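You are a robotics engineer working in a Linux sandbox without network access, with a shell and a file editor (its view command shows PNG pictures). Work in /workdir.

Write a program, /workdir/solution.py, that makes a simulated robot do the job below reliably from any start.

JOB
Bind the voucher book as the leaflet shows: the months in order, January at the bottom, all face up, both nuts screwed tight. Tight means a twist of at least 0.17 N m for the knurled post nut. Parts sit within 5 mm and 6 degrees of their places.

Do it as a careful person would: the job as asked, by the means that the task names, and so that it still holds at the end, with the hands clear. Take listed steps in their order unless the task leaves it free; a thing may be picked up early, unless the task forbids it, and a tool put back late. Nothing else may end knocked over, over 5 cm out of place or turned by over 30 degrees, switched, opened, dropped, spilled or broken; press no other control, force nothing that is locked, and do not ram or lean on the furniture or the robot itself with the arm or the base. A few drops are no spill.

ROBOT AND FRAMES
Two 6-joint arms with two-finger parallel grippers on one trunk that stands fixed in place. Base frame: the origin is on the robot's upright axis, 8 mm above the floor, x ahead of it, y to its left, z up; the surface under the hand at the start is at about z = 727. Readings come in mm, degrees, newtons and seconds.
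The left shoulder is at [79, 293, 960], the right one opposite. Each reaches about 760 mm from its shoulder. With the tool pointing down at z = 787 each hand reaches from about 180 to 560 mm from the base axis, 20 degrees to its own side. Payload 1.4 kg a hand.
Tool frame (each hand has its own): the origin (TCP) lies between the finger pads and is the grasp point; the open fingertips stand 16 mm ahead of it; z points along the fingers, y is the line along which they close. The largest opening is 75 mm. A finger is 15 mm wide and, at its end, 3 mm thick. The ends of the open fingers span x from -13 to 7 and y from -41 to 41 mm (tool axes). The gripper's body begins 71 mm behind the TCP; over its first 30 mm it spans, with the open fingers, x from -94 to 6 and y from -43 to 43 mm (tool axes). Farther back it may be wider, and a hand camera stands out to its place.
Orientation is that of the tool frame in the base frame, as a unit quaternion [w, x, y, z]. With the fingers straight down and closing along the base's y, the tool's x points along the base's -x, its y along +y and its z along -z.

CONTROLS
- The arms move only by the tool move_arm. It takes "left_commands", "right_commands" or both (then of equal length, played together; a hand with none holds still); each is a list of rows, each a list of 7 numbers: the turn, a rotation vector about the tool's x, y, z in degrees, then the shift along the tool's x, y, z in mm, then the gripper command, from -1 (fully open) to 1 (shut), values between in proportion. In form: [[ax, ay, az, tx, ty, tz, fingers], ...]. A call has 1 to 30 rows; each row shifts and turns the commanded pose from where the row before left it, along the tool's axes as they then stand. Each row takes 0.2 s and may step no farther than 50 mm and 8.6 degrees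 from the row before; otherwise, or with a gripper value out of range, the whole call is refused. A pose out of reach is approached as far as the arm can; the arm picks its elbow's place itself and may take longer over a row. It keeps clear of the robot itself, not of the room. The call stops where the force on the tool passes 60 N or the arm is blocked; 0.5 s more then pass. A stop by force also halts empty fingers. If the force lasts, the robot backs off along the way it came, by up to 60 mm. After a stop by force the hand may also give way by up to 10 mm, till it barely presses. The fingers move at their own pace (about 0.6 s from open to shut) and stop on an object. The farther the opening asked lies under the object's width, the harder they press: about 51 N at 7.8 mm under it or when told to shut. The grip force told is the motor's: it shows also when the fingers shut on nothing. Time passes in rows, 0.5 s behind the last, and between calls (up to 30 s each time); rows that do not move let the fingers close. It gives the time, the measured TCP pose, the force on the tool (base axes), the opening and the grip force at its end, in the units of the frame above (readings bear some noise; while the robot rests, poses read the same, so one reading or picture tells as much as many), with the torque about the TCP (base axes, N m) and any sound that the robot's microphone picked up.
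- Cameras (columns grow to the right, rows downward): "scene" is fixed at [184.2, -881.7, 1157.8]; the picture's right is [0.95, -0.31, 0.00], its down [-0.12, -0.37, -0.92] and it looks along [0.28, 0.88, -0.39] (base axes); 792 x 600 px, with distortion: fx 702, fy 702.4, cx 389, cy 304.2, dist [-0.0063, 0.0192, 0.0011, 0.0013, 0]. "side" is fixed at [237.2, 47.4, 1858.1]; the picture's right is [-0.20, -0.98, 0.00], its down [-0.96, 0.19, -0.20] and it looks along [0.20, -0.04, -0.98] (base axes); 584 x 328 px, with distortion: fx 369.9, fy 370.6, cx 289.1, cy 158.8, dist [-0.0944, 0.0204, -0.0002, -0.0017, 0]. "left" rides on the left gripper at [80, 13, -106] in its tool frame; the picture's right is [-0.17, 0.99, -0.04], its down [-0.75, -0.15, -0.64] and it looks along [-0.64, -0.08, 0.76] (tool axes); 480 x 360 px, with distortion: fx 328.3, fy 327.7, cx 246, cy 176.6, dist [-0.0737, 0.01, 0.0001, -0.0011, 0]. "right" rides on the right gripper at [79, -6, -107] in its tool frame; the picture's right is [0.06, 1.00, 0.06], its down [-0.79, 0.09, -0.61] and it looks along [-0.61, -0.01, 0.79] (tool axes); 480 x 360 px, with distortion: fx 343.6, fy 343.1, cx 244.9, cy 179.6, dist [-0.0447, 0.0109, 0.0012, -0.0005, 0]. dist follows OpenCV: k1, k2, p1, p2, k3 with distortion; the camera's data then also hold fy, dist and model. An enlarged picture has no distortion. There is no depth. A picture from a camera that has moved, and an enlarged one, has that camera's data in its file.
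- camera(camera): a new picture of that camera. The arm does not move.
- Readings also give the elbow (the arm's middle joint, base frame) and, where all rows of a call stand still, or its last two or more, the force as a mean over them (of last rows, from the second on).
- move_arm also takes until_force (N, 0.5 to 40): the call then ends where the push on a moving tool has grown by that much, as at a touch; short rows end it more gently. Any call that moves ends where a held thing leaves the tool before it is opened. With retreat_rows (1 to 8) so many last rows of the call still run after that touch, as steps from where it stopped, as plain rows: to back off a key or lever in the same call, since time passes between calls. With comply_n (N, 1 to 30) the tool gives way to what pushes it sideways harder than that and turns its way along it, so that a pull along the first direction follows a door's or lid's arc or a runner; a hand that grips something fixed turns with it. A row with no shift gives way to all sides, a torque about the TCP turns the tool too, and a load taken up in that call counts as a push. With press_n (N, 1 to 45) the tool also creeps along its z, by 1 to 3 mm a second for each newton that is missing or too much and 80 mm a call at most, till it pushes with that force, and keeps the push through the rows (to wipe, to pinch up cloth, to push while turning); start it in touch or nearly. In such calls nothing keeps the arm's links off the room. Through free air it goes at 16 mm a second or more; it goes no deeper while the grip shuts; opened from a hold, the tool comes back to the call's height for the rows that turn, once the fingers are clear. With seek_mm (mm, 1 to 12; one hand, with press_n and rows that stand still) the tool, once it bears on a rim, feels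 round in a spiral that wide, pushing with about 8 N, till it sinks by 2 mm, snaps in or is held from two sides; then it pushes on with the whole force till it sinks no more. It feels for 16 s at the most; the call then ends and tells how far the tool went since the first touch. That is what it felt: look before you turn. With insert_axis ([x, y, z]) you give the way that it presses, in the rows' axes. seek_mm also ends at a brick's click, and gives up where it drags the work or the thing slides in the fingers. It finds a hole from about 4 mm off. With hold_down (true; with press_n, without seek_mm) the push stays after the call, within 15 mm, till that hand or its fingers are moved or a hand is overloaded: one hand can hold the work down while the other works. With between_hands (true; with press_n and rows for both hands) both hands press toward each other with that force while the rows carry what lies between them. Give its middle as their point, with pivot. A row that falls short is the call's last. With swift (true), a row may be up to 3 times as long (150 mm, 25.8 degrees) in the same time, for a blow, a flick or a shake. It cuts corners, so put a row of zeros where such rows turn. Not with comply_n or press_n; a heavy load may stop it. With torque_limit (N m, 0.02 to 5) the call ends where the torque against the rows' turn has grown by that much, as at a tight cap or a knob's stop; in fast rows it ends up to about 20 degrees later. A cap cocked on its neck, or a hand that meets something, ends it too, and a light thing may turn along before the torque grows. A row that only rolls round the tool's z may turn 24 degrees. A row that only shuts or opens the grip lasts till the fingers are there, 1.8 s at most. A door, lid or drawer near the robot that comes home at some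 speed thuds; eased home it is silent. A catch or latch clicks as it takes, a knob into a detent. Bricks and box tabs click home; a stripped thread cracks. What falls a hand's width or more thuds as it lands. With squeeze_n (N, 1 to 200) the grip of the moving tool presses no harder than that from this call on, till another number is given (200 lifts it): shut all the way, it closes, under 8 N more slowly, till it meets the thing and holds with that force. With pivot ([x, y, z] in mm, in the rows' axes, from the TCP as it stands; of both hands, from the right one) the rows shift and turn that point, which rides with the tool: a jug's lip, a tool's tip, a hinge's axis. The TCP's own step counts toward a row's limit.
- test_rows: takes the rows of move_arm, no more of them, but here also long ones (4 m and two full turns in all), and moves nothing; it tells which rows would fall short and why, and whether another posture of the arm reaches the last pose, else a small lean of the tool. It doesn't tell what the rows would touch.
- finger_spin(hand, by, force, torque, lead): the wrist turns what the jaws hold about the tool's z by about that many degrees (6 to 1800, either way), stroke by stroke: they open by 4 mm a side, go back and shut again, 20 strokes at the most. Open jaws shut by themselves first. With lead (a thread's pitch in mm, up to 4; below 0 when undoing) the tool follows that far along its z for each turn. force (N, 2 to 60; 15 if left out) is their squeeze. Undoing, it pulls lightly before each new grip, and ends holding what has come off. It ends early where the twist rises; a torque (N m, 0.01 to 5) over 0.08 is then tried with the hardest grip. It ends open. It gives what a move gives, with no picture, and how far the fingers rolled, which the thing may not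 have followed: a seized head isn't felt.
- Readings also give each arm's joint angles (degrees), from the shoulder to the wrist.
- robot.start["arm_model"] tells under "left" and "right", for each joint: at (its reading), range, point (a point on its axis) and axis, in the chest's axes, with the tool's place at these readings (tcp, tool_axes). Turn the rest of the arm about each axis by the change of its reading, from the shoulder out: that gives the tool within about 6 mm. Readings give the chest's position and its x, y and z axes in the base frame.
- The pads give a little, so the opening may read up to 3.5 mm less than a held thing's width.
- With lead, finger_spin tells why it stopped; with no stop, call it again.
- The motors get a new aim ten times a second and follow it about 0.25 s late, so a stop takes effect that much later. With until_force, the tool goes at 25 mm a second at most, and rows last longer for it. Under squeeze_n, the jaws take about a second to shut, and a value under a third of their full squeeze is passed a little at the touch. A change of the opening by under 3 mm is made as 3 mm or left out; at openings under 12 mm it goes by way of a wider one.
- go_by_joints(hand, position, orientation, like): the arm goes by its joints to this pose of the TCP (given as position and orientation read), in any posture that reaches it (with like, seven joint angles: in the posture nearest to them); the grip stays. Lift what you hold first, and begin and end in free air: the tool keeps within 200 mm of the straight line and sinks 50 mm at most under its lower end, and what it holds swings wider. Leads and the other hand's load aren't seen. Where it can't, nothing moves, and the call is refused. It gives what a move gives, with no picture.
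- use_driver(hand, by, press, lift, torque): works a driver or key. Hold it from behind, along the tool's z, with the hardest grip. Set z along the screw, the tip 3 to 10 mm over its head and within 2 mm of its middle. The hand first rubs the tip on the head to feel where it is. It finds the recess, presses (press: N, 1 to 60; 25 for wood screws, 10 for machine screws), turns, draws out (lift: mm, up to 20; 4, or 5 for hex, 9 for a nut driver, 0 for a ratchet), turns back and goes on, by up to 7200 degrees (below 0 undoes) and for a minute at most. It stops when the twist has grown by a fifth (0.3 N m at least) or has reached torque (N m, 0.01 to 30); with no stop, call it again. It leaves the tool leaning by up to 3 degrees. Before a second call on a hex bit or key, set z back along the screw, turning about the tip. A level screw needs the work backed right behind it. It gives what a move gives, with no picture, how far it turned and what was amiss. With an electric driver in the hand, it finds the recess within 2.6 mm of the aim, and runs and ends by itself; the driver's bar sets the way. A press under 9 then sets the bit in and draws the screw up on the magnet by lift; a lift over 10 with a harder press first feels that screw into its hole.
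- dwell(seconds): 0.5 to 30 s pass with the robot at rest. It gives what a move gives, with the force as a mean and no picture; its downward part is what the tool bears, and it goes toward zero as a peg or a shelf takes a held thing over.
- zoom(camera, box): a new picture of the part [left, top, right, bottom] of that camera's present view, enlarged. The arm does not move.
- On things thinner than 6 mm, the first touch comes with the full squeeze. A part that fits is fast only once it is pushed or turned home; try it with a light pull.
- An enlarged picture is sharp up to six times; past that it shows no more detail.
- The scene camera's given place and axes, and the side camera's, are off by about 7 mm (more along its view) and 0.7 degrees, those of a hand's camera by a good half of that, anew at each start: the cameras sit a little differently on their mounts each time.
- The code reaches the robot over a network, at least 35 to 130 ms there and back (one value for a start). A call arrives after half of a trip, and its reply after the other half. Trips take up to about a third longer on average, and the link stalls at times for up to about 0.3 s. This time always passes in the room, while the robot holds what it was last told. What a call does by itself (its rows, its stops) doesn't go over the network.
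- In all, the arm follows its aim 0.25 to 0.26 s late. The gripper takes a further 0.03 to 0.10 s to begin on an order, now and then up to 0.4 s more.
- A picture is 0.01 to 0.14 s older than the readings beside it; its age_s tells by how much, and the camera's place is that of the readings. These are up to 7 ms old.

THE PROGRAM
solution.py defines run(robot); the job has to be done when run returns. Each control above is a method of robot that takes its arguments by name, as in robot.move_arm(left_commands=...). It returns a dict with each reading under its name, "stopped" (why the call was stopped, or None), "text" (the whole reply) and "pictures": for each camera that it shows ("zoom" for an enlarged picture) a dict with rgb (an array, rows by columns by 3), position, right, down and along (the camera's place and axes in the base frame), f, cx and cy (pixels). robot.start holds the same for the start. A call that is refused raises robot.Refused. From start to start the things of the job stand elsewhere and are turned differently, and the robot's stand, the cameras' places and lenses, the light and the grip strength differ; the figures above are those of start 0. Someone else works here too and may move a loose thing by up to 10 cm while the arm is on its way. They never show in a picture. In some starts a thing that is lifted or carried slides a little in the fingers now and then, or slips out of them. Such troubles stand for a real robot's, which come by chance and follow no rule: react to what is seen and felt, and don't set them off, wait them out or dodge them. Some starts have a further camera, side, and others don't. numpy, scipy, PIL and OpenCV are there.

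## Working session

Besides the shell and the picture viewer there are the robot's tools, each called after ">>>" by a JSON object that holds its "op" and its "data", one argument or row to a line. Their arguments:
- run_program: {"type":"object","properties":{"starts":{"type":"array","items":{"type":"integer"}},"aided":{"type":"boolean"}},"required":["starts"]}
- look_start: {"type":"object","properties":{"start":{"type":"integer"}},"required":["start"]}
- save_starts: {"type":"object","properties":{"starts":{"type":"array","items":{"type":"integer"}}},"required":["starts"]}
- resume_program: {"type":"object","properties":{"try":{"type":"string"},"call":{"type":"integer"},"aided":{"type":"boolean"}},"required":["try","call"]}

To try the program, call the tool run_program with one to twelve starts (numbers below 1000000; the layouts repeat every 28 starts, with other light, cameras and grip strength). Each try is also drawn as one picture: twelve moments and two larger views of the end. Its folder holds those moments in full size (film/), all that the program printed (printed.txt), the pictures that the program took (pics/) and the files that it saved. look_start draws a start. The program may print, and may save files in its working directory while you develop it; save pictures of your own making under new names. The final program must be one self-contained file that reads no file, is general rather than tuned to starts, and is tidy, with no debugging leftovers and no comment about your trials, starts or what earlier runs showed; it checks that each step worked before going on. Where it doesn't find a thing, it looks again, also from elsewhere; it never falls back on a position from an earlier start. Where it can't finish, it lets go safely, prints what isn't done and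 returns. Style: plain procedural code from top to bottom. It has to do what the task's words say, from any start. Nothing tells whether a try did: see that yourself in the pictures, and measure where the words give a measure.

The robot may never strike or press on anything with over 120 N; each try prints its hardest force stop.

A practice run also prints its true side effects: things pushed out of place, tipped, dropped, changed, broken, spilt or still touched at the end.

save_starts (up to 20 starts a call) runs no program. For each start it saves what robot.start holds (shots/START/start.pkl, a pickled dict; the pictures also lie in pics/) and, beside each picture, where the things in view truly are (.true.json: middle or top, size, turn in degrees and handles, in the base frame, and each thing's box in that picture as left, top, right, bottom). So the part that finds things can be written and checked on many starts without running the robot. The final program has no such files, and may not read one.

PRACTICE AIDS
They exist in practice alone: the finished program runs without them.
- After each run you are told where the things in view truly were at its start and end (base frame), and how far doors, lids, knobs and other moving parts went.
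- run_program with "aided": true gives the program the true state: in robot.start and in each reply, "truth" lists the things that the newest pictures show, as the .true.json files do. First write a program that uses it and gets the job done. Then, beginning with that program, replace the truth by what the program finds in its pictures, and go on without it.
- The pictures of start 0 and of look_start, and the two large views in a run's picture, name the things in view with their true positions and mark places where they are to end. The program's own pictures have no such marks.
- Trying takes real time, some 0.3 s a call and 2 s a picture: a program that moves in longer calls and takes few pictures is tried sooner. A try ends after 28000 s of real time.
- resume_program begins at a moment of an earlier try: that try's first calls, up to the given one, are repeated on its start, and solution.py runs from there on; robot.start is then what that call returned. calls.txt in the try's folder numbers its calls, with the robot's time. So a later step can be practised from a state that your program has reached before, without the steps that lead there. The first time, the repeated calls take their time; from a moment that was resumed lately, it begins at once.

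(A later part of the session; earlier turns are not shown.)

>>> {"op": "run_program", "data": {
  "starts": [9,10,11,12,13,14,15,16,17,19]
}}

```text
start 9: the program ran to its end; ended at 519 s after 441 calls; force stops 15, the hardest at 82 N; side effects: none; picture: runs/045_start9/film.png
truly, at the start (base frame, mm): voucher book back middle [514.0, 120.0, 797.0], turned -69.0 degrees; january receipt bundle middle [585.0, -68.0, 741.0], turned -87.0 degrees; february receipt bundle middle [664.0, 489.0, 741.0], turned -91.0 degrees; march receipt bundle middle [471.0, -252.0, 741.0], turned -80.0 degrees; april receipt bundle middle [535.0, 290.0, 741.0], turned -97.0 degrees; may receipt bundle middle [748.0, -226.0, 741.0], turned -65.0 degrees; june receipt bundle middle [315.0, 420.0, 741.0], turned -83.0 degrees; july receipt bundle middle [411.0, -61.0, 741.0], turned -113.0 degrees; august receipt bundle middle [661.0, 303.0, 741.0], turned -89.0 degrees; september receipt bundle middle [431.0, 294.0, 741.0], turned -92.0 degrees; october receipt bundle middle [618.0, -271.0, 741.0], turned -69.0 degrees; november receipt bundle middle [445.0, 466.0, 741.0], turned -81.0 degrees; december receipt bundle middle [684.0, -57.0, 741.0], turned -81.0 degrees; voucher book cover middle [623.0, 115.0, 751.0], turned 120.0 degrees; clamp bar middle [676.0, 158.0, 753.0], turned 114.0 degrees; knurled post nut middle [409.0, 189.0, 744.0], turned -109.0 degrees
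truly, at the end (base frame, mm): voucher book back middle [326.0, 237.0, 797.0], turned -107.0 degrees; january receipt bundle middle [288.0, -66.0, 741.0], turned 13.0 degrees; february receipt bundle middle [664.0, 489.0, 741.0], turned -91.0 degrees; march receipt bundle middle [471.0, -252.0, 741.0], turned -80.0 degrees; april receipt bundle middle [535.0, 290.0, 741.0], turned -97.0 degrees; may receipt bundle middle [748.0, -226.0, 741.0], turned -65.0 degrees; june receipt bundle middle [315.0, 420.0, 741.0], turned -83.0 degrees; july receipt bundle middle [411.0, -61.0, 741.0], turned -113.0 degrees; august receipt bundle middle [661.0, 303.0, 741.0], turned -89.0 degrees; september receipt bundle middle [431.0, 294.0, 741.0], turned -92.0 degrees; october receipt bundle middle [618.0, -271.0, 741.0], turned -69.0 degrees; november receipt bundle middle [445.0, 466.0, 741.0], turned -81.0 degrees; december receipt bundle middle [684.0, -57.0, 741.0], turned -81.0 degrees; voucher book cover middle [623.0, 115.0, 751.0], turned 120.0 degrees; clamp bar middle [676.0, 158.0, 753.0], turned 114.0 degrees; knurled post nut middle [409.0, 189.0, 744.0], turned -109.0 degrees
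Not done: not bound are January, February, March, April, May, June, July, August, September, October, November, December, cover, bar, first nut, second nut. Last mishap: stopped in row 2 (left hand): the force on the tool passed its limit at 78 N (the readings are from after the stop) (hand on the robot's body); the commanded pose is now the measured one.

start 10: the program ran to its end; ended at 1785 s after 1033 calls; force stops 0; side effects: none; picture: runs/045_start10/film.png
truly, at the start (base frame, mm): voucher book back middle [511.0, 96.0, 790.0], turned -88.0 degrees; january receipt bundle middle [552.0, -117.0, 732.0], turned -83.0 degrees; february receipt bundle middle [673.0, 467.0, 732.0], turned -106.0 degrees; march receipt bundle middle [386.0, -296.0, 732.0], turned -60.0 degrees; april receipt bundle middle [521.0, 298.0, 732.0], turned -92.0 degrees; may receipt bundle middle [697.0, -277.0, 732.0], turned -93.0 degrees; june receipt bundle middle [399.0, 452.0, 732.0], turned -85.0 degrees; july receipt bundle middle [417.0, -112.0, 732.0], turned -63.0 degrees; august receipt bundle middle [642.0, 262.0, 732.0], turned -92.0 degrees; september receipt bundle middle [381.0, 181.0, 732.0], turned -54.0 degrees; october receipt bundle middle [571.0, -324.0, 732.0], turned -118.0 degrees; november receipt bundle middle [550.0, 473.0, 732.0], turned -105.0 degrees; december receipt bundle middle [657.0, -86.0, 732.0], turned -69.0 degrees; voucher book cover middle [610.0, 90.0, 741.0], turned 91.0 degrees; clamp bar middle [676.0, 85.0, 743.0], turned 77.0 degrees; knurled post nut middle [380.0, 88.0, 735.0], turned -111.0 degrees
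truly, at the end (base frame, mm): voucher book back middle [286.0, 66.0, 790.0], turned -108.0 degrees; january receipt bundle middle [289.0, 67.0, 739.0], turned -108.0 degrees; february receipt bundle middle [290.0, 67.0, 747.0], turned -108.0 degrees; march receipt bundle middle [290.0, 64.0, 755.0], turned -108.0 degrees; april receipt bundle middle [289.0, 67.0, 763.0], turned -108.0 degrees; may receipt bundle middle [290.0, 67.0, 771.0], turned -108.0 degrees; june receipt bundle middle [290.0, 65.0, 779.0], turned -108.0 degrees; july receipt bundle middle [289.0, 67.0, 787.0], turned -108.0 degrees; august receipt bundle middle [290.0, 68.0, 795.0], turned -108.0 degrees; september receipt bundle middle [290.0, 63.0, 803.0], turned -108.0 degrees; october receipt bundle middle [289.0, 68.0, 811.0], turned -108.0 degrees; november receipt bundle middle [290.0, 68.0, 819.0], turned -108.0 degrees; december receipt bundle middle [290.0, 64.0, 827.0], turned -108.0 degrees; voucher book cover middle [287.0, 68.0, 833.0], turned -108.0 degrees; clamp bar middle [303.0, 62.0, 839.0], turned 73.0 degrees; knurled post nut middle [292.0, 25.0, 850.0], turned -79.0 degrees
The book is bound and both nuts are tight.

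start 11: the program ran to its end; ended at 1623 s after 995 calls; force stops 0; side effects: none; picture: runs/045_start11/film.png
truly, at the start (base frame, mm): voucher book back middle [519.0, 93.0, 798.0], turned -83.0 degrees; january receipt bundle middle [544.0, -119.0, 740.0], turned -91.0 degrees; february receipt bundle middle [642.0, 425.0, 740.0], turned -84.0 degrees; march receipt bundle middle [395.0, -323.0, 740.0], turned -91.0 degrees; april receipt bundle middle [501.0, 277.0, 740.0], turned -113.0 degrees; may receipt bundle middle [686.0, -285.0, 740.0], turned -86.0 degrees; june receipt bundle middle [334.0, 418.0, 740.0], turned -122.0 degrees; july receipt bundle middle [371.0, -107.0, 740.0], turned -73.0 degrees; august receipt bundle middle [633.0, 264.0, 740.0], turned -92.0 degrees; september receipt bundle middle [312.0, 151.0, 740.0], turned -92.0 degrees; october receipt bundle middle [568.0, -315.0, 740.0], turned -97.0 degrees; november receipt bundle middle [526.0, 439.0, 740.0], turned -91.0 degrees; december receipt bundle middle [649.0, -121.0, 740.0], turned -74.0 degrees; voucher book cover middle [635.0, 85.0, 750.0], turned 83.0 degrees; clamp bar middle [693.0, 78.0, 752.0], turned 82.0 degrees; knurled post nut middle [361.0, 19.0, 743.0], turned -129.0 degrees
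truly, at the end (base frame, mm): voucher book back middle [372.0, 307.0, 798.0], turned -107.0 degrees; january receipt bundle middle [374.0, 308.0, 747.0], turned -108.0 degrees; february receipt bundle middle [375.0, 308.0, 755.0], turned -108.0 degrees; march receipt bundle middle [376.0, 305.0, 763.0], turned -108.0 degrees; april receipt bundle middle [374.0, 309.0, 771.0], turned -108.0 degrees; may receipt bundle middle [376.0, 308.0, 779.0], turned -108.0 degrees; june receipt bundle middle [375.0, 306.0, 787.0], turned -108.0 degrees; july receipt bundle middle [374.0, 308.0, 795.0], turned -107.0 degrees; august receipt bundle middle [375.0, 308.0, 803.0], turned -107.0 degrees; september receipt bundle middle [375.0, 305.0, 811.0], turned -107.0 degrees; october receipt bundle middle [374.0, 308.0, 819.0], turned -107.0 degrees; november receipt bundle middle [375.0, 308.0, 827.0], turned -107.0 degrees; december receipt bundle middle [375.0, 305.0, 835.0], turned -107.0 degrees; voucher book cover middle [372.0, 310.0, 841.0], turned -107.0 degrees; clamp bar middle [389.0, 305.0, 847.0], turned 73.0 degrees; knurled post nut middle [402.0, 342.0, 858.0], turned -163.0 degrees
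The book is bound and both nuts are tight.

start 12: the program ran to its end; ended at 1739 s after 1021 calls; force stops 0; side effects: none; picture: runs/045_start12/film.png
truly, at the start (base frame, mm): voucher book back middle [511.0, 22.0, 793.0], turned -95.0 degrees; january receipt bundle middle [539.0, -162.0, 731.0], turned -92.0 degrees; february receipt bundle middle [721.0, 389.0, 731.0], turned -75.0 degrees; march receipt bundle middle [415.0, -332.0, 731.0], turned -94.0 degrees; april receipt bundle middle [561.0, 212.0, 731.0], turned -93.0 degrees; may receipt bundle middle [692.0, -352.0, 731.0], turned -92.0 degrees; june receipt bundle middle [357.0, 276.0, 731.0], turned -125.0 degrees; july receipt bundle middle [419.0, -154.0, 731.0], turned -93.0 degrees; august receipt bundle middle [665.0, 219.0, 731.0], turned -102.0 degrees; september receipt bundle middle [471.0, 218.0, 731.0], turned -93.0 degrees; october receipt bundle middle [531.0, -332.0, 731.0], turned -95.0 degrees; november receipt bundle middle [533.0, 410.0, 731.0], turned -88.0 degrees; december receipt bundle middle [630.0, -168.0, 731.0], turned -92.0 degrees; voucher book cover middle [624.0, 30.0, 740.0], turned -79.0 degrees; clamp bar middle [686.0, 42.0, 742.0], turned -77.0 degrees; knurled post nut middle [386.0, 90.0, 734.0], turned -103.0 degrees
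truly, at the end (base frame, mm): voucher book back middle [294.0, 95.0, 793.0], turned -113.0 degrees; january receipt bundle middle [297.0, 96.0, 738.0], turned -113.0 degrees; february receipt bundle middle [299.0, 97.0, 747.0], turned -113.0 degrees; march receipt bundle middle [299.0, 93.0, 756.0], turned -113.0 degrees; april receipt bundle middle [298.0, 96.0, 764.0], turned -113.0 degrees; may receipt bundle middle [298.0, 95.0, 773.0], turned -113.0 degrees; june receipt bundle middle [299.0, 93.0, 782.0], turned -113.0 degrees; july receipt bundle middle [298.0, 97.0, 790.0], turned -113.0 degrees; august receipt bundle middle [299.0, 97.0, 799.0], turned -113.0 degrees; september receipt bundle middle [299.0, 93.0, 807.0], turned -113.0 degrees; october receipt bundle middle [298.0, 97.0, 816.0], turned -113.0 degrees; november receipt bundle middle [299.0, 96.0, 825.0], turned -113.0 degrees; december receipt bundle middle [299.0, 93.0, 833.0], turned -113.0 degrees; voucher book cover middle [294.0, 97.0, 840.0], turned -114.0 degrees; clamp bar middle [312.0, 91.0, 846.0], turned -113.0 degrees; knurled post nut middle [296.0, 50.0, 858.0], turned 148.0 degrees
The book is bound and both nuts are tight.

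start 13: the program ran to its end; ended at 1600 s after 958 calls; force stops 0; side effects: none; picture: runs/045_start13/film.png
truly, at the start (base frame, mm): voucher book back middle [500.0, 39.0, 789.0], turned -99.0 degrees; january receipt bundle middle [538.0, -156.0, 729.0], turned -91.0 degrees; february receipt bundle middle [679.0, 405.0, 729.0], turned -81.0 degrees; march receipt bundle middle [384.0, -332.0, 729.0], turned -82.0 degrees; april receipt bundle middle [554.0, 205.0, 729.0], turned -97.0 degrees; may receipt bundle middle [662.0, -354.0, 729.0], turned -115.0 degrees; june receipt bundle middle [457.0, 394.0, 729.0], turned -106.0 degrees; july receipt bundle middle [386.0, -123.0, 729.0], turned -85.0 degrees; august receipt bundle middle [665.0, 213.0, 729.0], turned -90.0 degrees; september receipt bundle middle [450.0, 224.0, 729.0], turned -94.0 degrees; october receipt bundle middle [541.0, -361.0, 729.0], turned -109.0 degrees; november receipt bundle middle [572.0, 424.0, 729.0], turned -95.0 degrees; december receipt bundle middle [639.0, -165.0, 729.0], turned -103.0 degrees; voucher book cover middle [629.0, 31.0, 739.0], turned 72.0 degrees; clamp bar middle [698.0, 22.0, 741.0], turned -98.0 degrees; knurled post nut middle [439.0, 107.0, 732.0], turned -80.0 degrees
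truly, at the end (base frame, mm): voucher book back middle [332.0, 245.0, 789.0], turned -105.0 degrees; january receipt bundle middle [336.0, 247.0, 736.0], turned -106.0 degrees; february receipt bundle middle [335.0, 245.0, 745.0], turned -105.0 degrees; march receipt bundle middle [335.0, 243.0, 753.0], turned -105.0 degrees; april receipt bundle middle [336.0, 246.0, 761.0], turned -105.0 degrees; may receipt bundle middle [335.0, 244.0, 770.0], turned -105.0 degrees; june receipt bundle middle [335.0, 244.0, 778.0], turned -105.0 degrees; july receipt bundle middle [336.0, 247.0, 786.0], turned -105.0 degrees; august receipt bundle middle [336.0, 246.0, 794.0], turned -105.0 degrees; september receipt bundle middle [336.0, 243.0, 803.0], turned -105.0 degrees; october receipt bundle middle [336.0, 247.0, 811.0], turned -105.0 degrees; november receipt bundle middle [335.0, 246.0, 819.0], turned -105.0 degrees; december receipt bundle middle [335.0, 244.0, 828.0], turned -105.0 degrees; voucher book cover middle [332.0, 248.0, 834.0], turned -105.0 degrees; clamp bar middle [350.0, 241.0, 840.0], turned -105.0 degrees; knurled post nut middle [339.0, 202.0, 851.0], turned 88.0 degrees
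The book is bound and both nuts are tight.

start 14: the program ran to its end; ended at 2028 s after 1261 calls; force stops 0; side effects: none; picture: runs/045_start14/film.png
truly, at the start (base frame, mm): voucher book back middle [519.0, 96.0, 790.0], turned -86.0 degrees; january receipt bundle middle [582.0, -71.0, 735.0], turned -85.0 degrees; february receipt bundle middle [676.0, 498.0, 735.0], turned -76.0 degrees; march receipt bundle middle [407.0, -272.0, 735.0], turned -48.0 degrees; april receipt bundle middle [532.0, 301.0, 735.0], turned -83.0 degrees; may receipt bundle middle [712.0, -253.0, 735.0], turned -100.0 degrees; june receipt bundle middle [319.0, 451.0, 735.0], turned -108.0 degrees; july receipt bundle middle [379.0, -77.0, 735.0], turned -114.0 degrees; august receipt bundle middle [627.0, 321.0, 735.0], turned -87.0 degrees; september receipt bundle middle [422.0, 288.0, 735.0], turned -104.0 degrees; october receipt bundle middle [612.0, -277.0, 735.0], turned -82.0 degrees; november receipt bundle middle [520.0, 516.0, 735.0], turned -95.0 degrees; december receipt bundle middle [674.0, -92.0, 735.0], turned -82.0 degrees; voucher book cover middle [607.0, 149.0, 744.0], turned 103.0 degrees; clamp bar middle [677.0, 156.0, 746.0], turned -82.0 degrees; knurled post nut middle [415.0, 109.0, 738.0], turned -73.0 degrees
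truly, at the end (base frame, mm): voucher book back middle [333.0, 139.0, 790.0], turned -125.0 degrees; january receipt bundle middle [332.0, 141.0, 742.0], turned -125.0 degrees; february receipt bundle middle [335.0, 141.0, 749.0], turned -125.0 degrees; march receipt bundle middle [336.0, 139.0, 757.0], turned -125.0 degrees; april receipt bundle middle [334.0, 141.0, 765.0], turned -125.0 degrees; may receipt bundle middle [336.0, 140.0, 772.0], turned -125.0 degrees; june receipt bundle middle [336.0, 138.0, 780.0], turned -125.0 degrees; july receipt bundle middle [334.0, 141.0, 788.0], turned -125.0 degrees; august receipt bundle middle [335.0, 140.0, 795.0], turned -125.0 degrees; september receipt bundle middle [336.0, 139.0, 803.0], turned -125.0 degrees; october receipt bundle middle [333.0, 140.0, 810.0], turned -125.0 degrees; november receipt bundle middle [336.0, 141.0, 818.0], turned -125.0 degrees; december receipt bundle middle [336.0, 138.0, 826.0], turned -125.0 degrees; voucher book cover middle [335.0, 140.0, 831.0], turned -125.0 degrees; clamp bar middle [349.0, 131.0, 837.0], turned -125.0 degrees; knurled post nut middle [327.0, 100.0, 848.0], turned -22.0 degrees
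The book is bound and both nuts are tight.

start 15: the program ran to its end; ended at 1451 s after 948 calls; force stops 0; side effects: none; picture: runs/045_start15/film.png
truly, at the start (base frame, mm): voucher book back middle [487.0, 206.0, 804.0], turned -84.0 degrees; january receipt bundle middle [560.0, 6.0, 746.0], turned -78.0 degrees; february receipt bundle middle [558.0, 583.0, 746.0], turned -75.0 degrees; march receipt bundle middle [453.0, -187.0, 746.0], turned -112.0 degrees; april receipt bundle middle [437.0, 371.0, 746.0], turned -72.0 degrees; may receipt bundle middle [749.0, -106.0, 746.0], turned -82.0 degrees; june receipt bundle middle [284.0, 515.0, 746.0], turned -64.0 degrees; july receipt bundle middle [390.0, 52.0, 746.0], turned -108.0 degrees; august receipt bundle middle [579.0, 391.0, 746.0], turned -93.0 degrees; september receipt bundle middle [296.0, 283.0, 746.0], turned -68.0 degrees; october receipt bundle middle [604.0, -157.0, 746.0], turned -80.0 degrees; november receipt bundle middle [428.0, 552.0, 746.0], turned -71.0 degrees; december receipt bundle middle [644.0, 40.0, 746.0], turned -80.0 degrees; voucher book cover middle [594.0, 229.0, 756.0], turned 99.0 degrees; clamp bar middle [657.0, 239.0, 758.0], turned -81.0 degrees; knurled post nut middle [384.0, 227.0, 749.0], turned -55.0 degrees
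truly, at the end (base frame, mm): voucher book back middle [280.0, 64.0, 804.0], turned -122.0 degrees; january receipt bundle middle [279.0, 66.0, 753.0], turned -123.0 degrees; february receipt bundle middle [281.0, 66.0, 761.0], turned -123.0 degrees; march receipt bundle middle [281.0, 64.0, 769.0], turned -123.0 degrees; april receipt bundle middle [279.0, 66.0, 777.0], turned -122.0 degrees; may receipt bundle middle [281.0, 66.0, 785.0], turned -122.0 degrees; june receipt bundle middle [282.0, 63.0, 793.0], turned -122.0 degrees; july receipt bundle middle [280.0, 65.0, 801.0], turned -122.0 degrees; august receipt bundle middle [282.0, 66.0, 809.0], turned -122.0 degrees; september receipt bundle middle [282.0, 64.0, 817.0], turned -122.0 degrees; october receipt bundle middle [280.0, 66.0, 825.0], turned -122.0 degrees; november receipt bundle middle [282.0, 66.0, 833.0], turned -122.0 degrees; december receipt bundle middle [282.0, 64.0, 841.0], turned -123.0 degrees; voucher book cover middle [282.0, 67.0, 847.0], turned -122.0 degrees; clamp bar middle [297.0, 57.0, 853.0], turned -123.0 degrees; knurled post nut middle [276.0, 23.0, 864.0], turned -13.0 degrees
The book is bound and both nuts are tight.

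start 16: the program ran to its end; ended at 2911 s after 1517 calls; force stops 0; side effects: none; picture: runs/045_start16/film.png
truly, at the start (base frame, mm): voucher book back middle [516.0, -92.0, 791.0], turned -94.0 degrees; january receipt bundle middle [481.0, -271.0, 734.0], turned -100.0 degrees; february receipt bundle middle [784.0, 162.0, 734.0], turned -100.0 degrees; march receipt bundle middle [257.0, -397.0, 734.0], turned -96.0 degrees; april receipt bundle middle [572.0, 98.0, 734.0], turned -116.0 degrees; may receipt bundle middle [538.0, -490.0, 734.0], turned -111.0 degrees; june receipt bundle middle [404.0, 309.0, 734.0], turned -73.0 degrees; july receipt bundle middle [339.0, -236.0, 734.0], turned -91.0 degrees; august receipt bundle middle [670.0, 80.0, 734.0], turned -104.0 degrees; september receipt bundle middle [401.0, 111.0, 734.0], turned -109.0 degrees; october receipt bundle middle [365.0, -449.0, 734.0], turned -125.0 degrees; november receipt bundle middle [542.0, 287.0, 734.0], turned -105.0 degrees; december receipt bundle middle [616.0, -239.0, 734.0], turned -113.0 degrees; voucher book cover middle [614.0, -65.0, 744.0], turned -102.0 degrees; clamp bar middle [681.0, -68.0, 746.0], turned -95.0 degrees; knurled post nut middle [449.0, -73.0, 737.0], turned -125.0 degrees
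truly, at the end (base frame, mm): voucher book back middle [329.0, 176.0, 791.0], turned -132.0 degrees; january receipt bundle middle [331.0, 176.0, 741.0], turned -132.0 degrees; february receipt bundle middle [332.0, 176.0, 749.0], turned -132.0 degrees; march receipt bundle middle [331.0, 173.0, 757.0], turned -132.0 degrees; april receipt bundle middle [331.0, 176.0, 764.0], turned -132.0 degrees; may receipt bundle middle [332.0, 176.0, 772.0], turned -132.0 degrees; june receipt bundle middle [332.0, 172.0, 780.0], turned -132.0 degrees; july receipt bundle middle [331.0, 174.0, 788.0], turned -132.0 degrees; august receipt bundle middle [332.0, 174.0, 796.0], turned -132.0 degrees; september receipt bundle middle [331.0, 171.0, 803.0], turned -132.0 degrees; october receipt bundle middle [330.0, 175.0, 811.0], turned -132.0 degrees; november receipt bundle middle [332.0, 174.0, 819.0], turned -132.0 degrees; december receipt bundle middle [331.0, 171.0, 827.0], turned -132.0 degrees; voucher book cover middle [330.0, 177.0, 833.0], turned -133.0 degrees; clamp bar middle [343.0, 165.0, 838.0], turned -133.0 degrees; knurled post nut middle [370.0, 195.0, 849.0], turned -62.0 degrees
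Not done: not bound are second nut. Last mishap: cover sits badly in the fingers.

start 17: the program ran to its end; ended at 1633 s after 943 calls; force stops 0; side effects: none; picture: runs/045_start17/film.png
truly, at the start (base frame, mm): voucher book back middle [510.0, -82.0, 810.0], turned -113.0 degrees; january receipt bundle middle [501.0, -268.0, 749.0], turned -105.0 degrees; february receipt bundle middle [737.0, 259.0, 749.0], turned -106.0 degrees; march receipt bundle middle [262.0, -251.0, 749.0], turned -124.0 degrees; april receipt bundle middle [533.0, 110.0, 749.0], turned -115.0 degrees; may receipt bundle middle [571.0, -492.0, 749.0], turned -113.0 degrees; june receipt bundle middle [505.0, 300.0, 749.0], turned -104.0 degrees; july receipt bundle middle [376.0, -254.0, 749.0], turned -107.0 degrees; august receipt bundle middle [647.0, 82.0, 749.0], turned -84.0 degrees; september receipt bundle middle [363.0, 54.0, 749.0], turned -82.0 degrees; october receipt bundle middle [383.0, -463.0, 749.0], turned -106.0 degrees; november receipt bundle middle [597.0, 276.0, 749.0], turned -101.0 degrees; december receipt bundle middle [607.0, -288.0, 749.0], turned -110.0 degrees; voucher book cover middle [602.0, -90.0, 758.0], turned -111.0 degrees; clamp bar middle [667.0, -117.0, 760.0], turned -111.0 degrees; knurled post nut middle [371.0, -55.0, 752.0], turned -61.0 degrees
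truly, at the end (base frame, mm): voucher book back middle [342.0, 240.0, 810.0], turned -79.0 degrees; january receipt bundle middle [338.0, 237.0, 756.0], turned -79.0 degrees; february receipt bundle middle [339.0, 240.0, 765.0], turned -79.0 degrees; march receipt bundle middle [341.0, 241.0, 773.0], turned -79.0 degrees; april receipt bundle middle [339.0, 238.0, 782.0], turned -79.0 degrees; may receipt bundle middle [339.0, 241.0, 790.0], turned -79.0 degrees; june receipt bundle middle [340.0, 241.0, 798.0], turned -78.0 degrees; july receipt bundle middle [338.0, 238.0, 807.0], turned -78.0 degrees; august receipt bundle middle [339.0, 241.0, 815.0], turned -79.0 degrees; september receipt bundle middle [340.0, 241.0, 824.0], turned -78.0 degrees; october receipt bundle middle [338.0, 239.0, 832.0], turned -78.0 degrees; november receipt bundle middle [338.0, 240.0, 841.0], turned -78.0 degrees; december receipt bundle middle [339.0, 240.0, 849.0], turned -78.0 degrees; voucher book cover middle [341.0, 242.0, 856.0], turned -78.0 degrees; clamp bar middle [360.0, 246.0, 862.0], turned -78.0 degrees; knurled post nut middle [368.0, 205.0, 873.0], turned -17.0 degrees
The book is bound and both nuts are tight.

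start 19: the program ran to its end; ended at 1730 s after 1025 calls; force stops 0; side effects: none; picture: runs/045_start19/film.png
truly, at the start (base frame, mm): voucher book back middle [503.0, -109.0, 785.0], turned -105.0 degrees; january receipt bundle middle [483.0, -288.0, 730.0], turned -105.0 degrees; february receipt bundle middle [774.0, 194.0, 730.0], turned -99.0 degrees; march receipt bundle middle [253.0, -404.0, 730.0], turned -89.0 degrees; april receipt bundle middle [504.0, 104.0, 730.0], turned -98.0 degrees; may receipt bundle middle [530.0, -468.0, 730.0], turned -120.0 degrees; june receipt bundle middle [416.0, 242.0, 730.0], turned -112.0 degrees; july receipt bundle middle [355.0, -252.0, 730.0], turned -87.0 degrees; august receipt bundle middle [673.0, 44.0, 730.0], turned -126.0 degrees; september receipt bundle middle [393.0, 45.0, 730.0], turned -102.0 degrees; october receipt bundle middle [424.0, -442.0, 730.0], turned -125.0 degrees; november receipt bundle middle [588.0, 243.0, 730.0], turned -132.0 degrees; december receipt bundle middle [582.0, -285.0, 730.0], turned -113.0 degrees; voucher book cover middle [611.0, -102.0, 739.0], turned -115.0 degrees; clamp bar middle [676.0, -130.0, 741.0], turned -112.0 degrees; knurled post nut middle [419.0, -76.0, 732.0], turned -68.0 degrees
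truly, at the end (base frame, mm): voucher book back middle [346.0, 254.0, 785.0], turned -117.0 degrees; january receipt bundle middle [349.0, 256.0, 736.0], turned -117.0 degrees; february receipt bundle middle [349.0, 255.0, 744.0], turned -117.0 degrees; march receipt bundle middle [349.0, 253.0, 752.0], turned -117.0 degrees; april receipt bundle middle [349.0, 256.0, 759.0], turned -117.0 degrees; may receipt bundle middle [349.0, 255.0, 767.0], turned -117.0 degrees; june receipt bundle middle [348.0, 253.0, 775.0], turned -117.0 degrees; july receipt bundle middle [349.0, 256.0, 782.0], turned -117.0 degrees; august receipt bundle middle [349.0, 255.0, 790.0], turned -117.0 degrees; september receipt bundle middle [348.0, 253.0, 797.0], turned -117.0 degrees; october receipt bundle middle [349.0, 256.0, 805.0], turned -117.0 degrees; november receipt bundle middle [348.0, 255.0, 813.0], turned -117.0 degrees; december receipt bundle middle [349.0, 254.0, 820.0], turned -117.0 degrees; voucher book cover middle [346.0, 258.0, 826.0], turned -117.0 degrees; clamp bar middle [362.0, 247.0, 832.0], turned -117.0 degrees; knurled post nut middle [379.0, 283.0, 842.0], turned -28.0 degrees
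The book is bound and both nuts are tight.
```

```bash
cd /workdir; W=330 ./L 045_start9 | sed -n "/^CK.*'January'/,\$p" | sed 's/approached as far as the arm can//; s/(the readings are from after the stop)//; s/the commanded pose is now the measured one//' | head -60
```

```text
CK 85 ('January',) 746
 #86 t=151.5 l n=12 p=[280.2, 404.7, 966.8] F=[3.1, 1.6, 0.9]  gap=74.6 grip=0.1 
 #87 t=158.1 r n=29 p=[580.6, -103.4, 797.4] F=[-4.7, 0.0, 0.8]  gap=74.9 grip=0.1 
SEEN January 0.99 [ 0.64 0.28 0.15 -1.51 0.33 -0.73]
SEEN December 0.99 [ 0.19 -0.08 0.04 -1.91 0.81 -1.68]
STEP January push right
 #89 t=160.6 r n=3 {'squeeze_n': 200} p=[580.3, -103.1, 796.8] F=[0.1, -0.3, 0.4]  gap=0.0 grip=45.0 
 #90 t=162.4 r n=6 p=[625.5, -70.8, 781.7] F=[4.9, 0.5, -0.5]  gap=0.0 grip=45.4 
 #91 t=163.2 r n=1 p=[626.0, -70.8, 762.8] F=[-6.4, -1.8, 0.4]  gap=0.0 grip=45.6 
 #92 t=164.4 r n=3 p=[624.6, -71.2, 749.2] F=[-1.6, -1.8, 5.3]  gap=0.0 grip=45.5 
 #93 t=165.3 r n=2 p=[625.0, -70.2, 749.2] F=[6.9, 1.2, -0.6]  gap=0.0 grip=44.6 
 #94 t=166.3 r n=2 p=[614.2, -75.6, 748.8] F=[7.3, 1.1, -0.5]  gap=0.0 grip=45.1 
 #95 t=167.2 r n=2 p=[603.8, -80.6, 748.6] F=[5.5, 1.6, -0.6]  gap=0.0 grip=44.8 
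 #96 t=168.0 r n=1 p=[600.8, -81.3, 751.8] F=[-1.1, -0.4, -0.4]  gap=0.0 grip=45.6 
 #97 t=168.9 r n=2 p=[601.0, -81.0, 783.4] F=[4.0, 1.3, -2.0]  gap=0.0 grip=45.6 
CK 97 ('January',) 762
 #98 t=171.9 r n=6 p=[564.6, -110.0, 796.8] F=[2.5, 1.1, -0.9]  gap=74.9 grip=0.1 
SEEN January 0.99 [ 0.34 0.11 3.41 -1.22 2.12 0.48]
SEEN December 0.96 [ 0.14 -0.14 -0.21 1.97 0.45 1.37]
STEP January carry right
 #100 t=174.5 r n=3 p=[576.4, -83.2, 790.1] F=[-5.7, -1.6, 0.8]  gap=69.1 grip=0.0 
 #101 t=175.4 r n=1 p=[574.3, -83.7, 771.3] F=[2.8, 0.0, -0.4]  gap=69.1 grip=0.2 
 #102 t=176.8 r n=4 p=[574.7, -83.9, 756.3] F=[-1.6, -2.4, 5.8]  gap=68.9 grip=0.0 
 #103 t=177.5 r n=1 p=[574.7, -83.8, 756.7] F=[2.3, -2.4, 6.5]  gap=68.9 grip=0.0 
 #104 t=178.3 r n=1 p=[574.8, -83.8, 757.0] F=[-1.1, -2.6, 5.1]  gap=68.9 grip=0.2 
 #105 t=179.1 r n=1 p=[574.8, -83.8, 757.2] F=[-2.7, -2.0, 3.1]  gap=68.9 grip=0.1 
 #106 t=181.2 r n=3 {'squeeze_n': 5} p=[575.4, -83.2, 757.1] F=[2.2, -0.93, 2.32]  gap=52.6 grip=7.4 
GRIP January right 54.1 7.4 [-0.25 0.46 2.34] 0.42
 #107 t=182.6 r n=3 {'squeeze_n': 15} p=[576.8, -83.1, 757.4] F=[5.35, -1.09, 3.34]  gap=59.5 grip=0.1 
 #108 t=184.1 r n=3 {'squeeze_n': 3.25} p=[576.2, -83.3, 757.3] F=[1.31, -0.43, 2.72]  gap=54.2 grip=5.3 
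GRIP AGAIN 55.8 5.3
 #109 t=185.3 r n=3 p=[574.4, -83.7, 783.2] F=[-1.0, -0.5, -1.0]  gap=54.2 grip=5.8 
 #110 t=190.3 r n=22 p=[291.9, -69.3, 793.7] F=[0.5, 0.0, 1.7]  gap=54.2 grip=5.1 
 #111 t=191.7 r n=4 p=[291.9, -69.2, 763.1] F=[0.3, -1.5, 5.3]  gap=54.2 grip=5.2 
 #112 t=193.0 r n=3 p=[292.2, -71.9, 763.7] F=[-0.49, -2.52, 3.86]  gap=69.1 grip=0.0 
 #113 t=194.0 r n=2 p=[292.9, -70.4, 789.6] F=[1.5, 0.1, -1.7]  gap=69.4 grip=0.0 
CK 113 ('January',) 786
 #114 t=200.4 r n=29 p=[268.8, -405.6, 967.4] F=[2.0, -0.6, 0.5]  gap=69.4 grip=0.0 
 #115 t=207.0 l n=30 p=[384.2, 110.6, 862.1] F=[-2.5, 1.5, 0.1]  gap=74.6 grip=0.0 
 #116 t=210.2 l n=14 p=[289.4, -53.1, 813.0] F=[-1.0, 3.2, -0.1]  gap=74.6 grip=0.0 {'left hand out of reach, ': "row 13 (row 13: the arm would meet the robot's body; short by 11.0 mm and 3.0 degrees)"}
 #117 t=210.9 l n=1 p=[289.5, -53.2, 813.1] F=[-0.6, 1.6, 0.8]  gap=74.6 grip=0.0 {'left hand out of reach, ': "row 1 (row 1: the arm would meet the robot's body; short by 27.0 mm and 7.0 degrees)"}
SEEN January 0.99 [-0.06 0.49 -0.58 1.65 2.44 2.44]
STEP January bind left
 #119 t=212.5 l n=2 p=[290.2, -53.7, 813.0] F=[-1.4, 2.5, 0.7]  gap=68.6 grip=0.1 {'left hand out of reach, ': "row 1 (row 1: the arm would meet the robot's body; short by 18.0 mm and 4.0 degrees)"}
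 #120 t=213.2 l n=1 p=[289.7, -53.4, 811.1] F=[0.2, 0.8, 0.7]  gap=68.6 grip=0.1 {'left hand out of reach, ': "row 1 (row 1: the arm would meet the robot's body; short by 35.0 mm and 7.0 degrees)"}
 #121 t=214.0 l n=2 p=[289.7, -53.4, 811.1] F=[-0.3, 1.7, 0.0]  gap=68.6 grip=0.0 {'left hand out of reach, ': "row 1 (row 1: the arm would meet the robot's body; short by 26.0 mm and 4.0 degrees)"}
 #122 t=214.7 l n=2 p=[289.7, -53.4, 811.1] F=[0.4, 0.8, 0.9]  gap=68.6 grip=0.0 {'left hand out of reach, ': "row 1 (row 1: the arm would meet the robot's body; short by 25.0 mm and 4.0 degrees)"}
 #123 t=215.5 l n=12 p=[289.7, -53.4, 811.1] F=[0.4, 0.8, 0.7]  gap=68.6 grip=0.0 {'left hand out of reach, ': "row 1 (row 1: the arm would meet the robot's body; short by 6.0 mm and 1.0 degrees)"}
 #124 t=216.3 l n=11 p=[289.7, -53.4, 811.1] F=[-0.3, 0.6, 0.0]  gap=68.6 grip=0.0 {'left hand out of reach, ': "row 1 (row 1: the arm would meet the robot's body; short by 11.0 mm and 1.0 degrees)"}
 #125 t=217.0 l n=10 p=[289.7, -53.4, 811.1] F=[0.0, 0.6, 0.2]  gap=68.6 grip=0.1 {'left hand out of reach, ': "row 1 (row 1: the arm would meet the robot's body; short by 16.0 mm and 2.0 degrees)"}
 #126 t=217.8 l n=9 p=[289.7, -53.4, 811.1] F=[0.1, 0.1, 1.0]  gap=68.6 grip=0.0 {'left hand out of reach, ': "row 1 (row 1: the arm would meet the robot's body; short by 22.0 mm and 2.0 degrees)"}
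 #127 t=218.5 l n=8 p=[289.7, -53.4, 811.1] F=[0.1, 1.1, 0.2]  gap=68.6 grip=0.1 {'left hand out of reach, ': "row 1 (row 1: the arm would meet the robot's body; short by 28.0 mm and 3.0 degrees)"}
 #128 t=219.4 l n=7 p=[289.7, -53.4, 811.1] F=[-0.2, 0.2, 0.3]  gap=68.6 grip=0.0 {'left hand out of reach, ': "row 1 (row 1: the arm would meet the robot's body; short by 34.0 mm and 4.0 degrees)"}
 #129 t=220.2 l n=6 p=[289.7, -53.4, 811.1] F=[-0.4, 1.4, 1.0]  gap=68.6 grip=0.1 {'left hand out of reach, ': "row 1 (row 1: the arm would meet the robot's body; short by 38.0 mm and 4.0 degrees)"}
 #130 t=220.9 l n=5 p=[289.7, -53.4, 811.1] F=[-0.9, 0.8, 0.7]  gap=68.6 grip=0.1 {'left hand out of reach, ': "row 1 (row 1: the arm would meet the robot's body; short by 45.0 mm and 5.0 degrees)"}
 #131 t=221.7 l n=5 p=[289.7, -53.4, 811.1] F=[0.2, 0.9, 0.5]  gap=68.6 grip=0.0 {'left hand out of reach, ': "row 1 (row 1: the arm would meet the robot's body; short by 25.0 mm and 3.0 degrees)"}
 #132 t=222.5 l n=4 p=[289.7, -53.4, 811.1] F=[-0.8, 1.4, 0.9]  gap=68.6 grip=0.0 {'left hand out of reach, ': "row 1 (row 1: the arm would meet the robot's body; short by 27.0 mm and 3.0 degrees)"}
 #133 t=223.2 l n=3 p=[289.7, -53.4, 811.1] F=[-0.6, 0.0, 0.9]  gap=68.6 grip=0.0 {'left hand out of reach, ': "row 1 (row 1: the arm would meet the robot's body; short by 31.0 mm and 3.0 degrees)"}
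 #134 t=224.0 l n=2 p=[289.7, -53.4, 811.1] F=[-0.4, 0.1, 1.6]  gap=68.6 grip=0.0 {'left hand out of reach, ': "row 1 (row 1: the arm would meet the robot's body; short by 34.0 mm and 4.0 degrees)"}
 #135 t=225.9 l n=3 {'squeeze_n': 5} p=[289.9, -54.9, 811.6] F=[0.07, 0.48, 0.53]  gap=50.9 grip=0.1 
```

```bash
cd /workdir && ./S 045_start16 | sed -n "/^CK.*'second nut'/,\$p" | head -70; ./S 045_start16 | sed -n "/^CK.*'second nut'/,\$p" | grep -E "^STEP|^CK" | cut -d' ' -f1-4 | tr '\n' ' '
```

```text
CK 1037 ('second nut',) 3410
BOOK 0.99 [-0.56 -0.35 -10.74 -1.27 -10.61 -2.27]
SEEN second nut 0.68 [-0. 0. -0. -3.66 -88.47 -0.72]
SEEN second nut 0.84 [0. 0. 0. 0.36 3.18 3.2 ]
SEEN second nut 0.93 [0. 0. 0. -1.57 -2.02 -2.09]
STEP second nut carry right
GRIP second nut right 23.4 22.2 [0.22 -1.07 0.05] 0.0
CK 1058 ('second nut',) 3443
BOOK 0.99 [-0.02 -0.34 -0.15 0.38 0.02 -2.43]
SEEN second nut 0.86 [-0. 0. -14.92 4.24 -1.02 0.57]
SEEN second nut 0.98 [0. -0. 0. -6.58 0.66 1.05]
STEP second nut carry right
GRIP second nut right 24.0 21.5 [-1.6 -0.5 0.27] 0.0
CK 1076 ('second nut',) 3472
BOOK 0.99 [-0. -0.23 0.07 -0.38 0.06 -2.08]
SEEN second nut 0.88 [-0. 0. -14.93 2.38 -1.07 0.19]
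SEEN second nut 0.98 [0. -0. -0. -5.28 0.45 1.8 ]
STEP second nut carry right
GRIP second nut right 23.4 22.5 [-1.27 0.14 0.21] 0.0
CK 1094 ('second nut',) 3501
BOOK 0.99 [0.11 -0.18 -0.02 0.36 0.14 -2.21]
SEEN second nut 0.88 [-0. 0. -14.77 4.22 0.02 0.14]
SEEN second nut 0.98 [0. -0. 0. -6.87 -0.45 1.56]
STEP second nut carry right
GRIP second nut right 24.0 23.4 [-1.19 0.72 0.41] 0.0
CK 1112 ('second nut',) 3530
BOOK 0.99 [0.03 -0.25 -0.01 -0.24 0. -2.3 ]
SEEN second nut 0.91 [-0. 0. -14.94 2.55 -0.7 0.68]
SEEN second nut 0.99 [0. 0. 0. -5.73 -0. 1.36]
STEP second nut carry right
GRIP second nut right 23.4 23.1 [0.32 -0.48 0.41] 0.0
CK 1130 ('second nut',) 3560
BOOK 0.99 [0.03 -0.23 0.01 0.17 -0.21 -2.22]
SEEN second nut 0.93 [-0. 0. -15.01 3. 0.46 -0.43]
SEEN second nut 1.0 [0. -0. 0. -6.38 0.11 2.44]
STEP second nut carry right
GRIP second nut right 24.0 21.8 [-1.87 0.49 0.29] 0.0
CK 1148 ('second nut',) 3589
BOOK 0.99 [0.1 -0.16 -0.08 0.45 -0.02 -2.09]
SEEN second nut 0.86 [-0. 0. -14.77 2.12 -2.15 0.32]
SEEN second nut 0.99 [0. -0. -0. -4.82 0.97 1.87]
STEP second nut carry right
GRIP second nut right 23.4 21.8 [0.03 -0.61 0.66] 0.0
CK 1167 ('second nut',) 3622
BOOK 0.99 [0.08 -0.25 0.06 -0.63 0.17 -2.38]
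SEEN second nut 0.92 [-0. 0. -14.93 2.22 0.73 -0.9 ]
SEEN second nut 0.99 [0. -0. 0. -4.09 0.07 2.62]
STEP second nut carry right
GRIP second nut right 24.0 22.2 [0.45 -0.6 0.18] 0.0
CK 1185 ('second nut',) 3654
BOOK 0.99 [0.01 -0.23 -0.1 0.61 0.33 -2.11]
SEEN second nut 0.82 [-0. 0. -14.94 2.72 -0.57 -0.08]
SEEN second nut 1.0 [-0. -0. -0. -5.7 0.15 1.97]
STEP second nut carry right
GRIP second nut right 23.4 23.2 [1. -0.15 1.02] 0.0
CK 1204 ('second nut',) 3686
BOOK 0.99 [0.04 -0.31 0.07 -0.93 -0.04 -2.04]
SEEN second nut 0.9 [-0. 0. -14.93 1.89 -0.87 -0.03]
SEEN second nut 1.0 [0. -0. 0. -4.35 0.2 2.2 ]
STEP second nut carry right
GRIP second nut right 24.0 22.3 [-1.56 0.83 -0.16] 0.0
CK 1222 ('second nut',) 3719
BOOK 0.99 [-0.1 -0.27 0.03 0.63 -0.67 -1.93]
SEEN second nut 0.88 [-0. 0. -14.77 3.76 -0.84 0.18]
SEEN second nut 0.94 [0. -0. 0. -6.19 0.14 1.88]
STEP second nut carry right
GRIP second nut right 23.4 23.1 [1.12 -0.72 0.16] 0.0
CK 1240 ('second nut',) 3752
BOOK 0.99 [0.17 -0.22 0. -0.09 0.57 -1.92]
SEEN second nut 0.9 [-0. 0. -14.93 3.41 -1.14 0.37]
CK 1037 ('second nut',) STEP second nut carry CK 1058 ('second nut',) STEP second nut carry CK 1076 ('second nut',) STEP second nut carry CK 1094 ('second nut',) STEP second nut carry CK 1112 ('second nut',) STEP second nut carry CK 1130 ('second nut',) STEP second nut carry CK 1148 ('second nut',) STEP second nut carry CK 1167 ('second nut',) STEP second nut carry CK 1185 ('second nut',) STEP second nut carry CK 1204 ('second nut',) STEP second nut carry CK 1222 ('second nut',) STEP second nut carry CK 1240 ('second nut',) STEP second nut carry CK 1259 ('second nut',) STEP second nut carry CK 1277 ('second nut',) STEP second nut carry CK 1296 ('second nut',) STEP second nut carry CK 1314 ('second nut',) STEP second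 nut carry CK 1332 ('second nut',) STEP second nut carry CK 1350 ('second nut',) STEP second nut carry CK 1369 ('second nut',) STEP second nut carry CK 1387 ('second nut',) STEP second nut carry CK 1406 ('second nut',) STEP second nut carry CK 1424 ('second nut',) STEP second nut carry CK 1442 ('second nut',) STEP second nut carry CK 1460 ('second nut',) STEP second nut carry CK 1478 ('second nut',) STEP second nut carry CK 1496 ('second nut',) STEP second nut carry CK 1514 () 4264 
```

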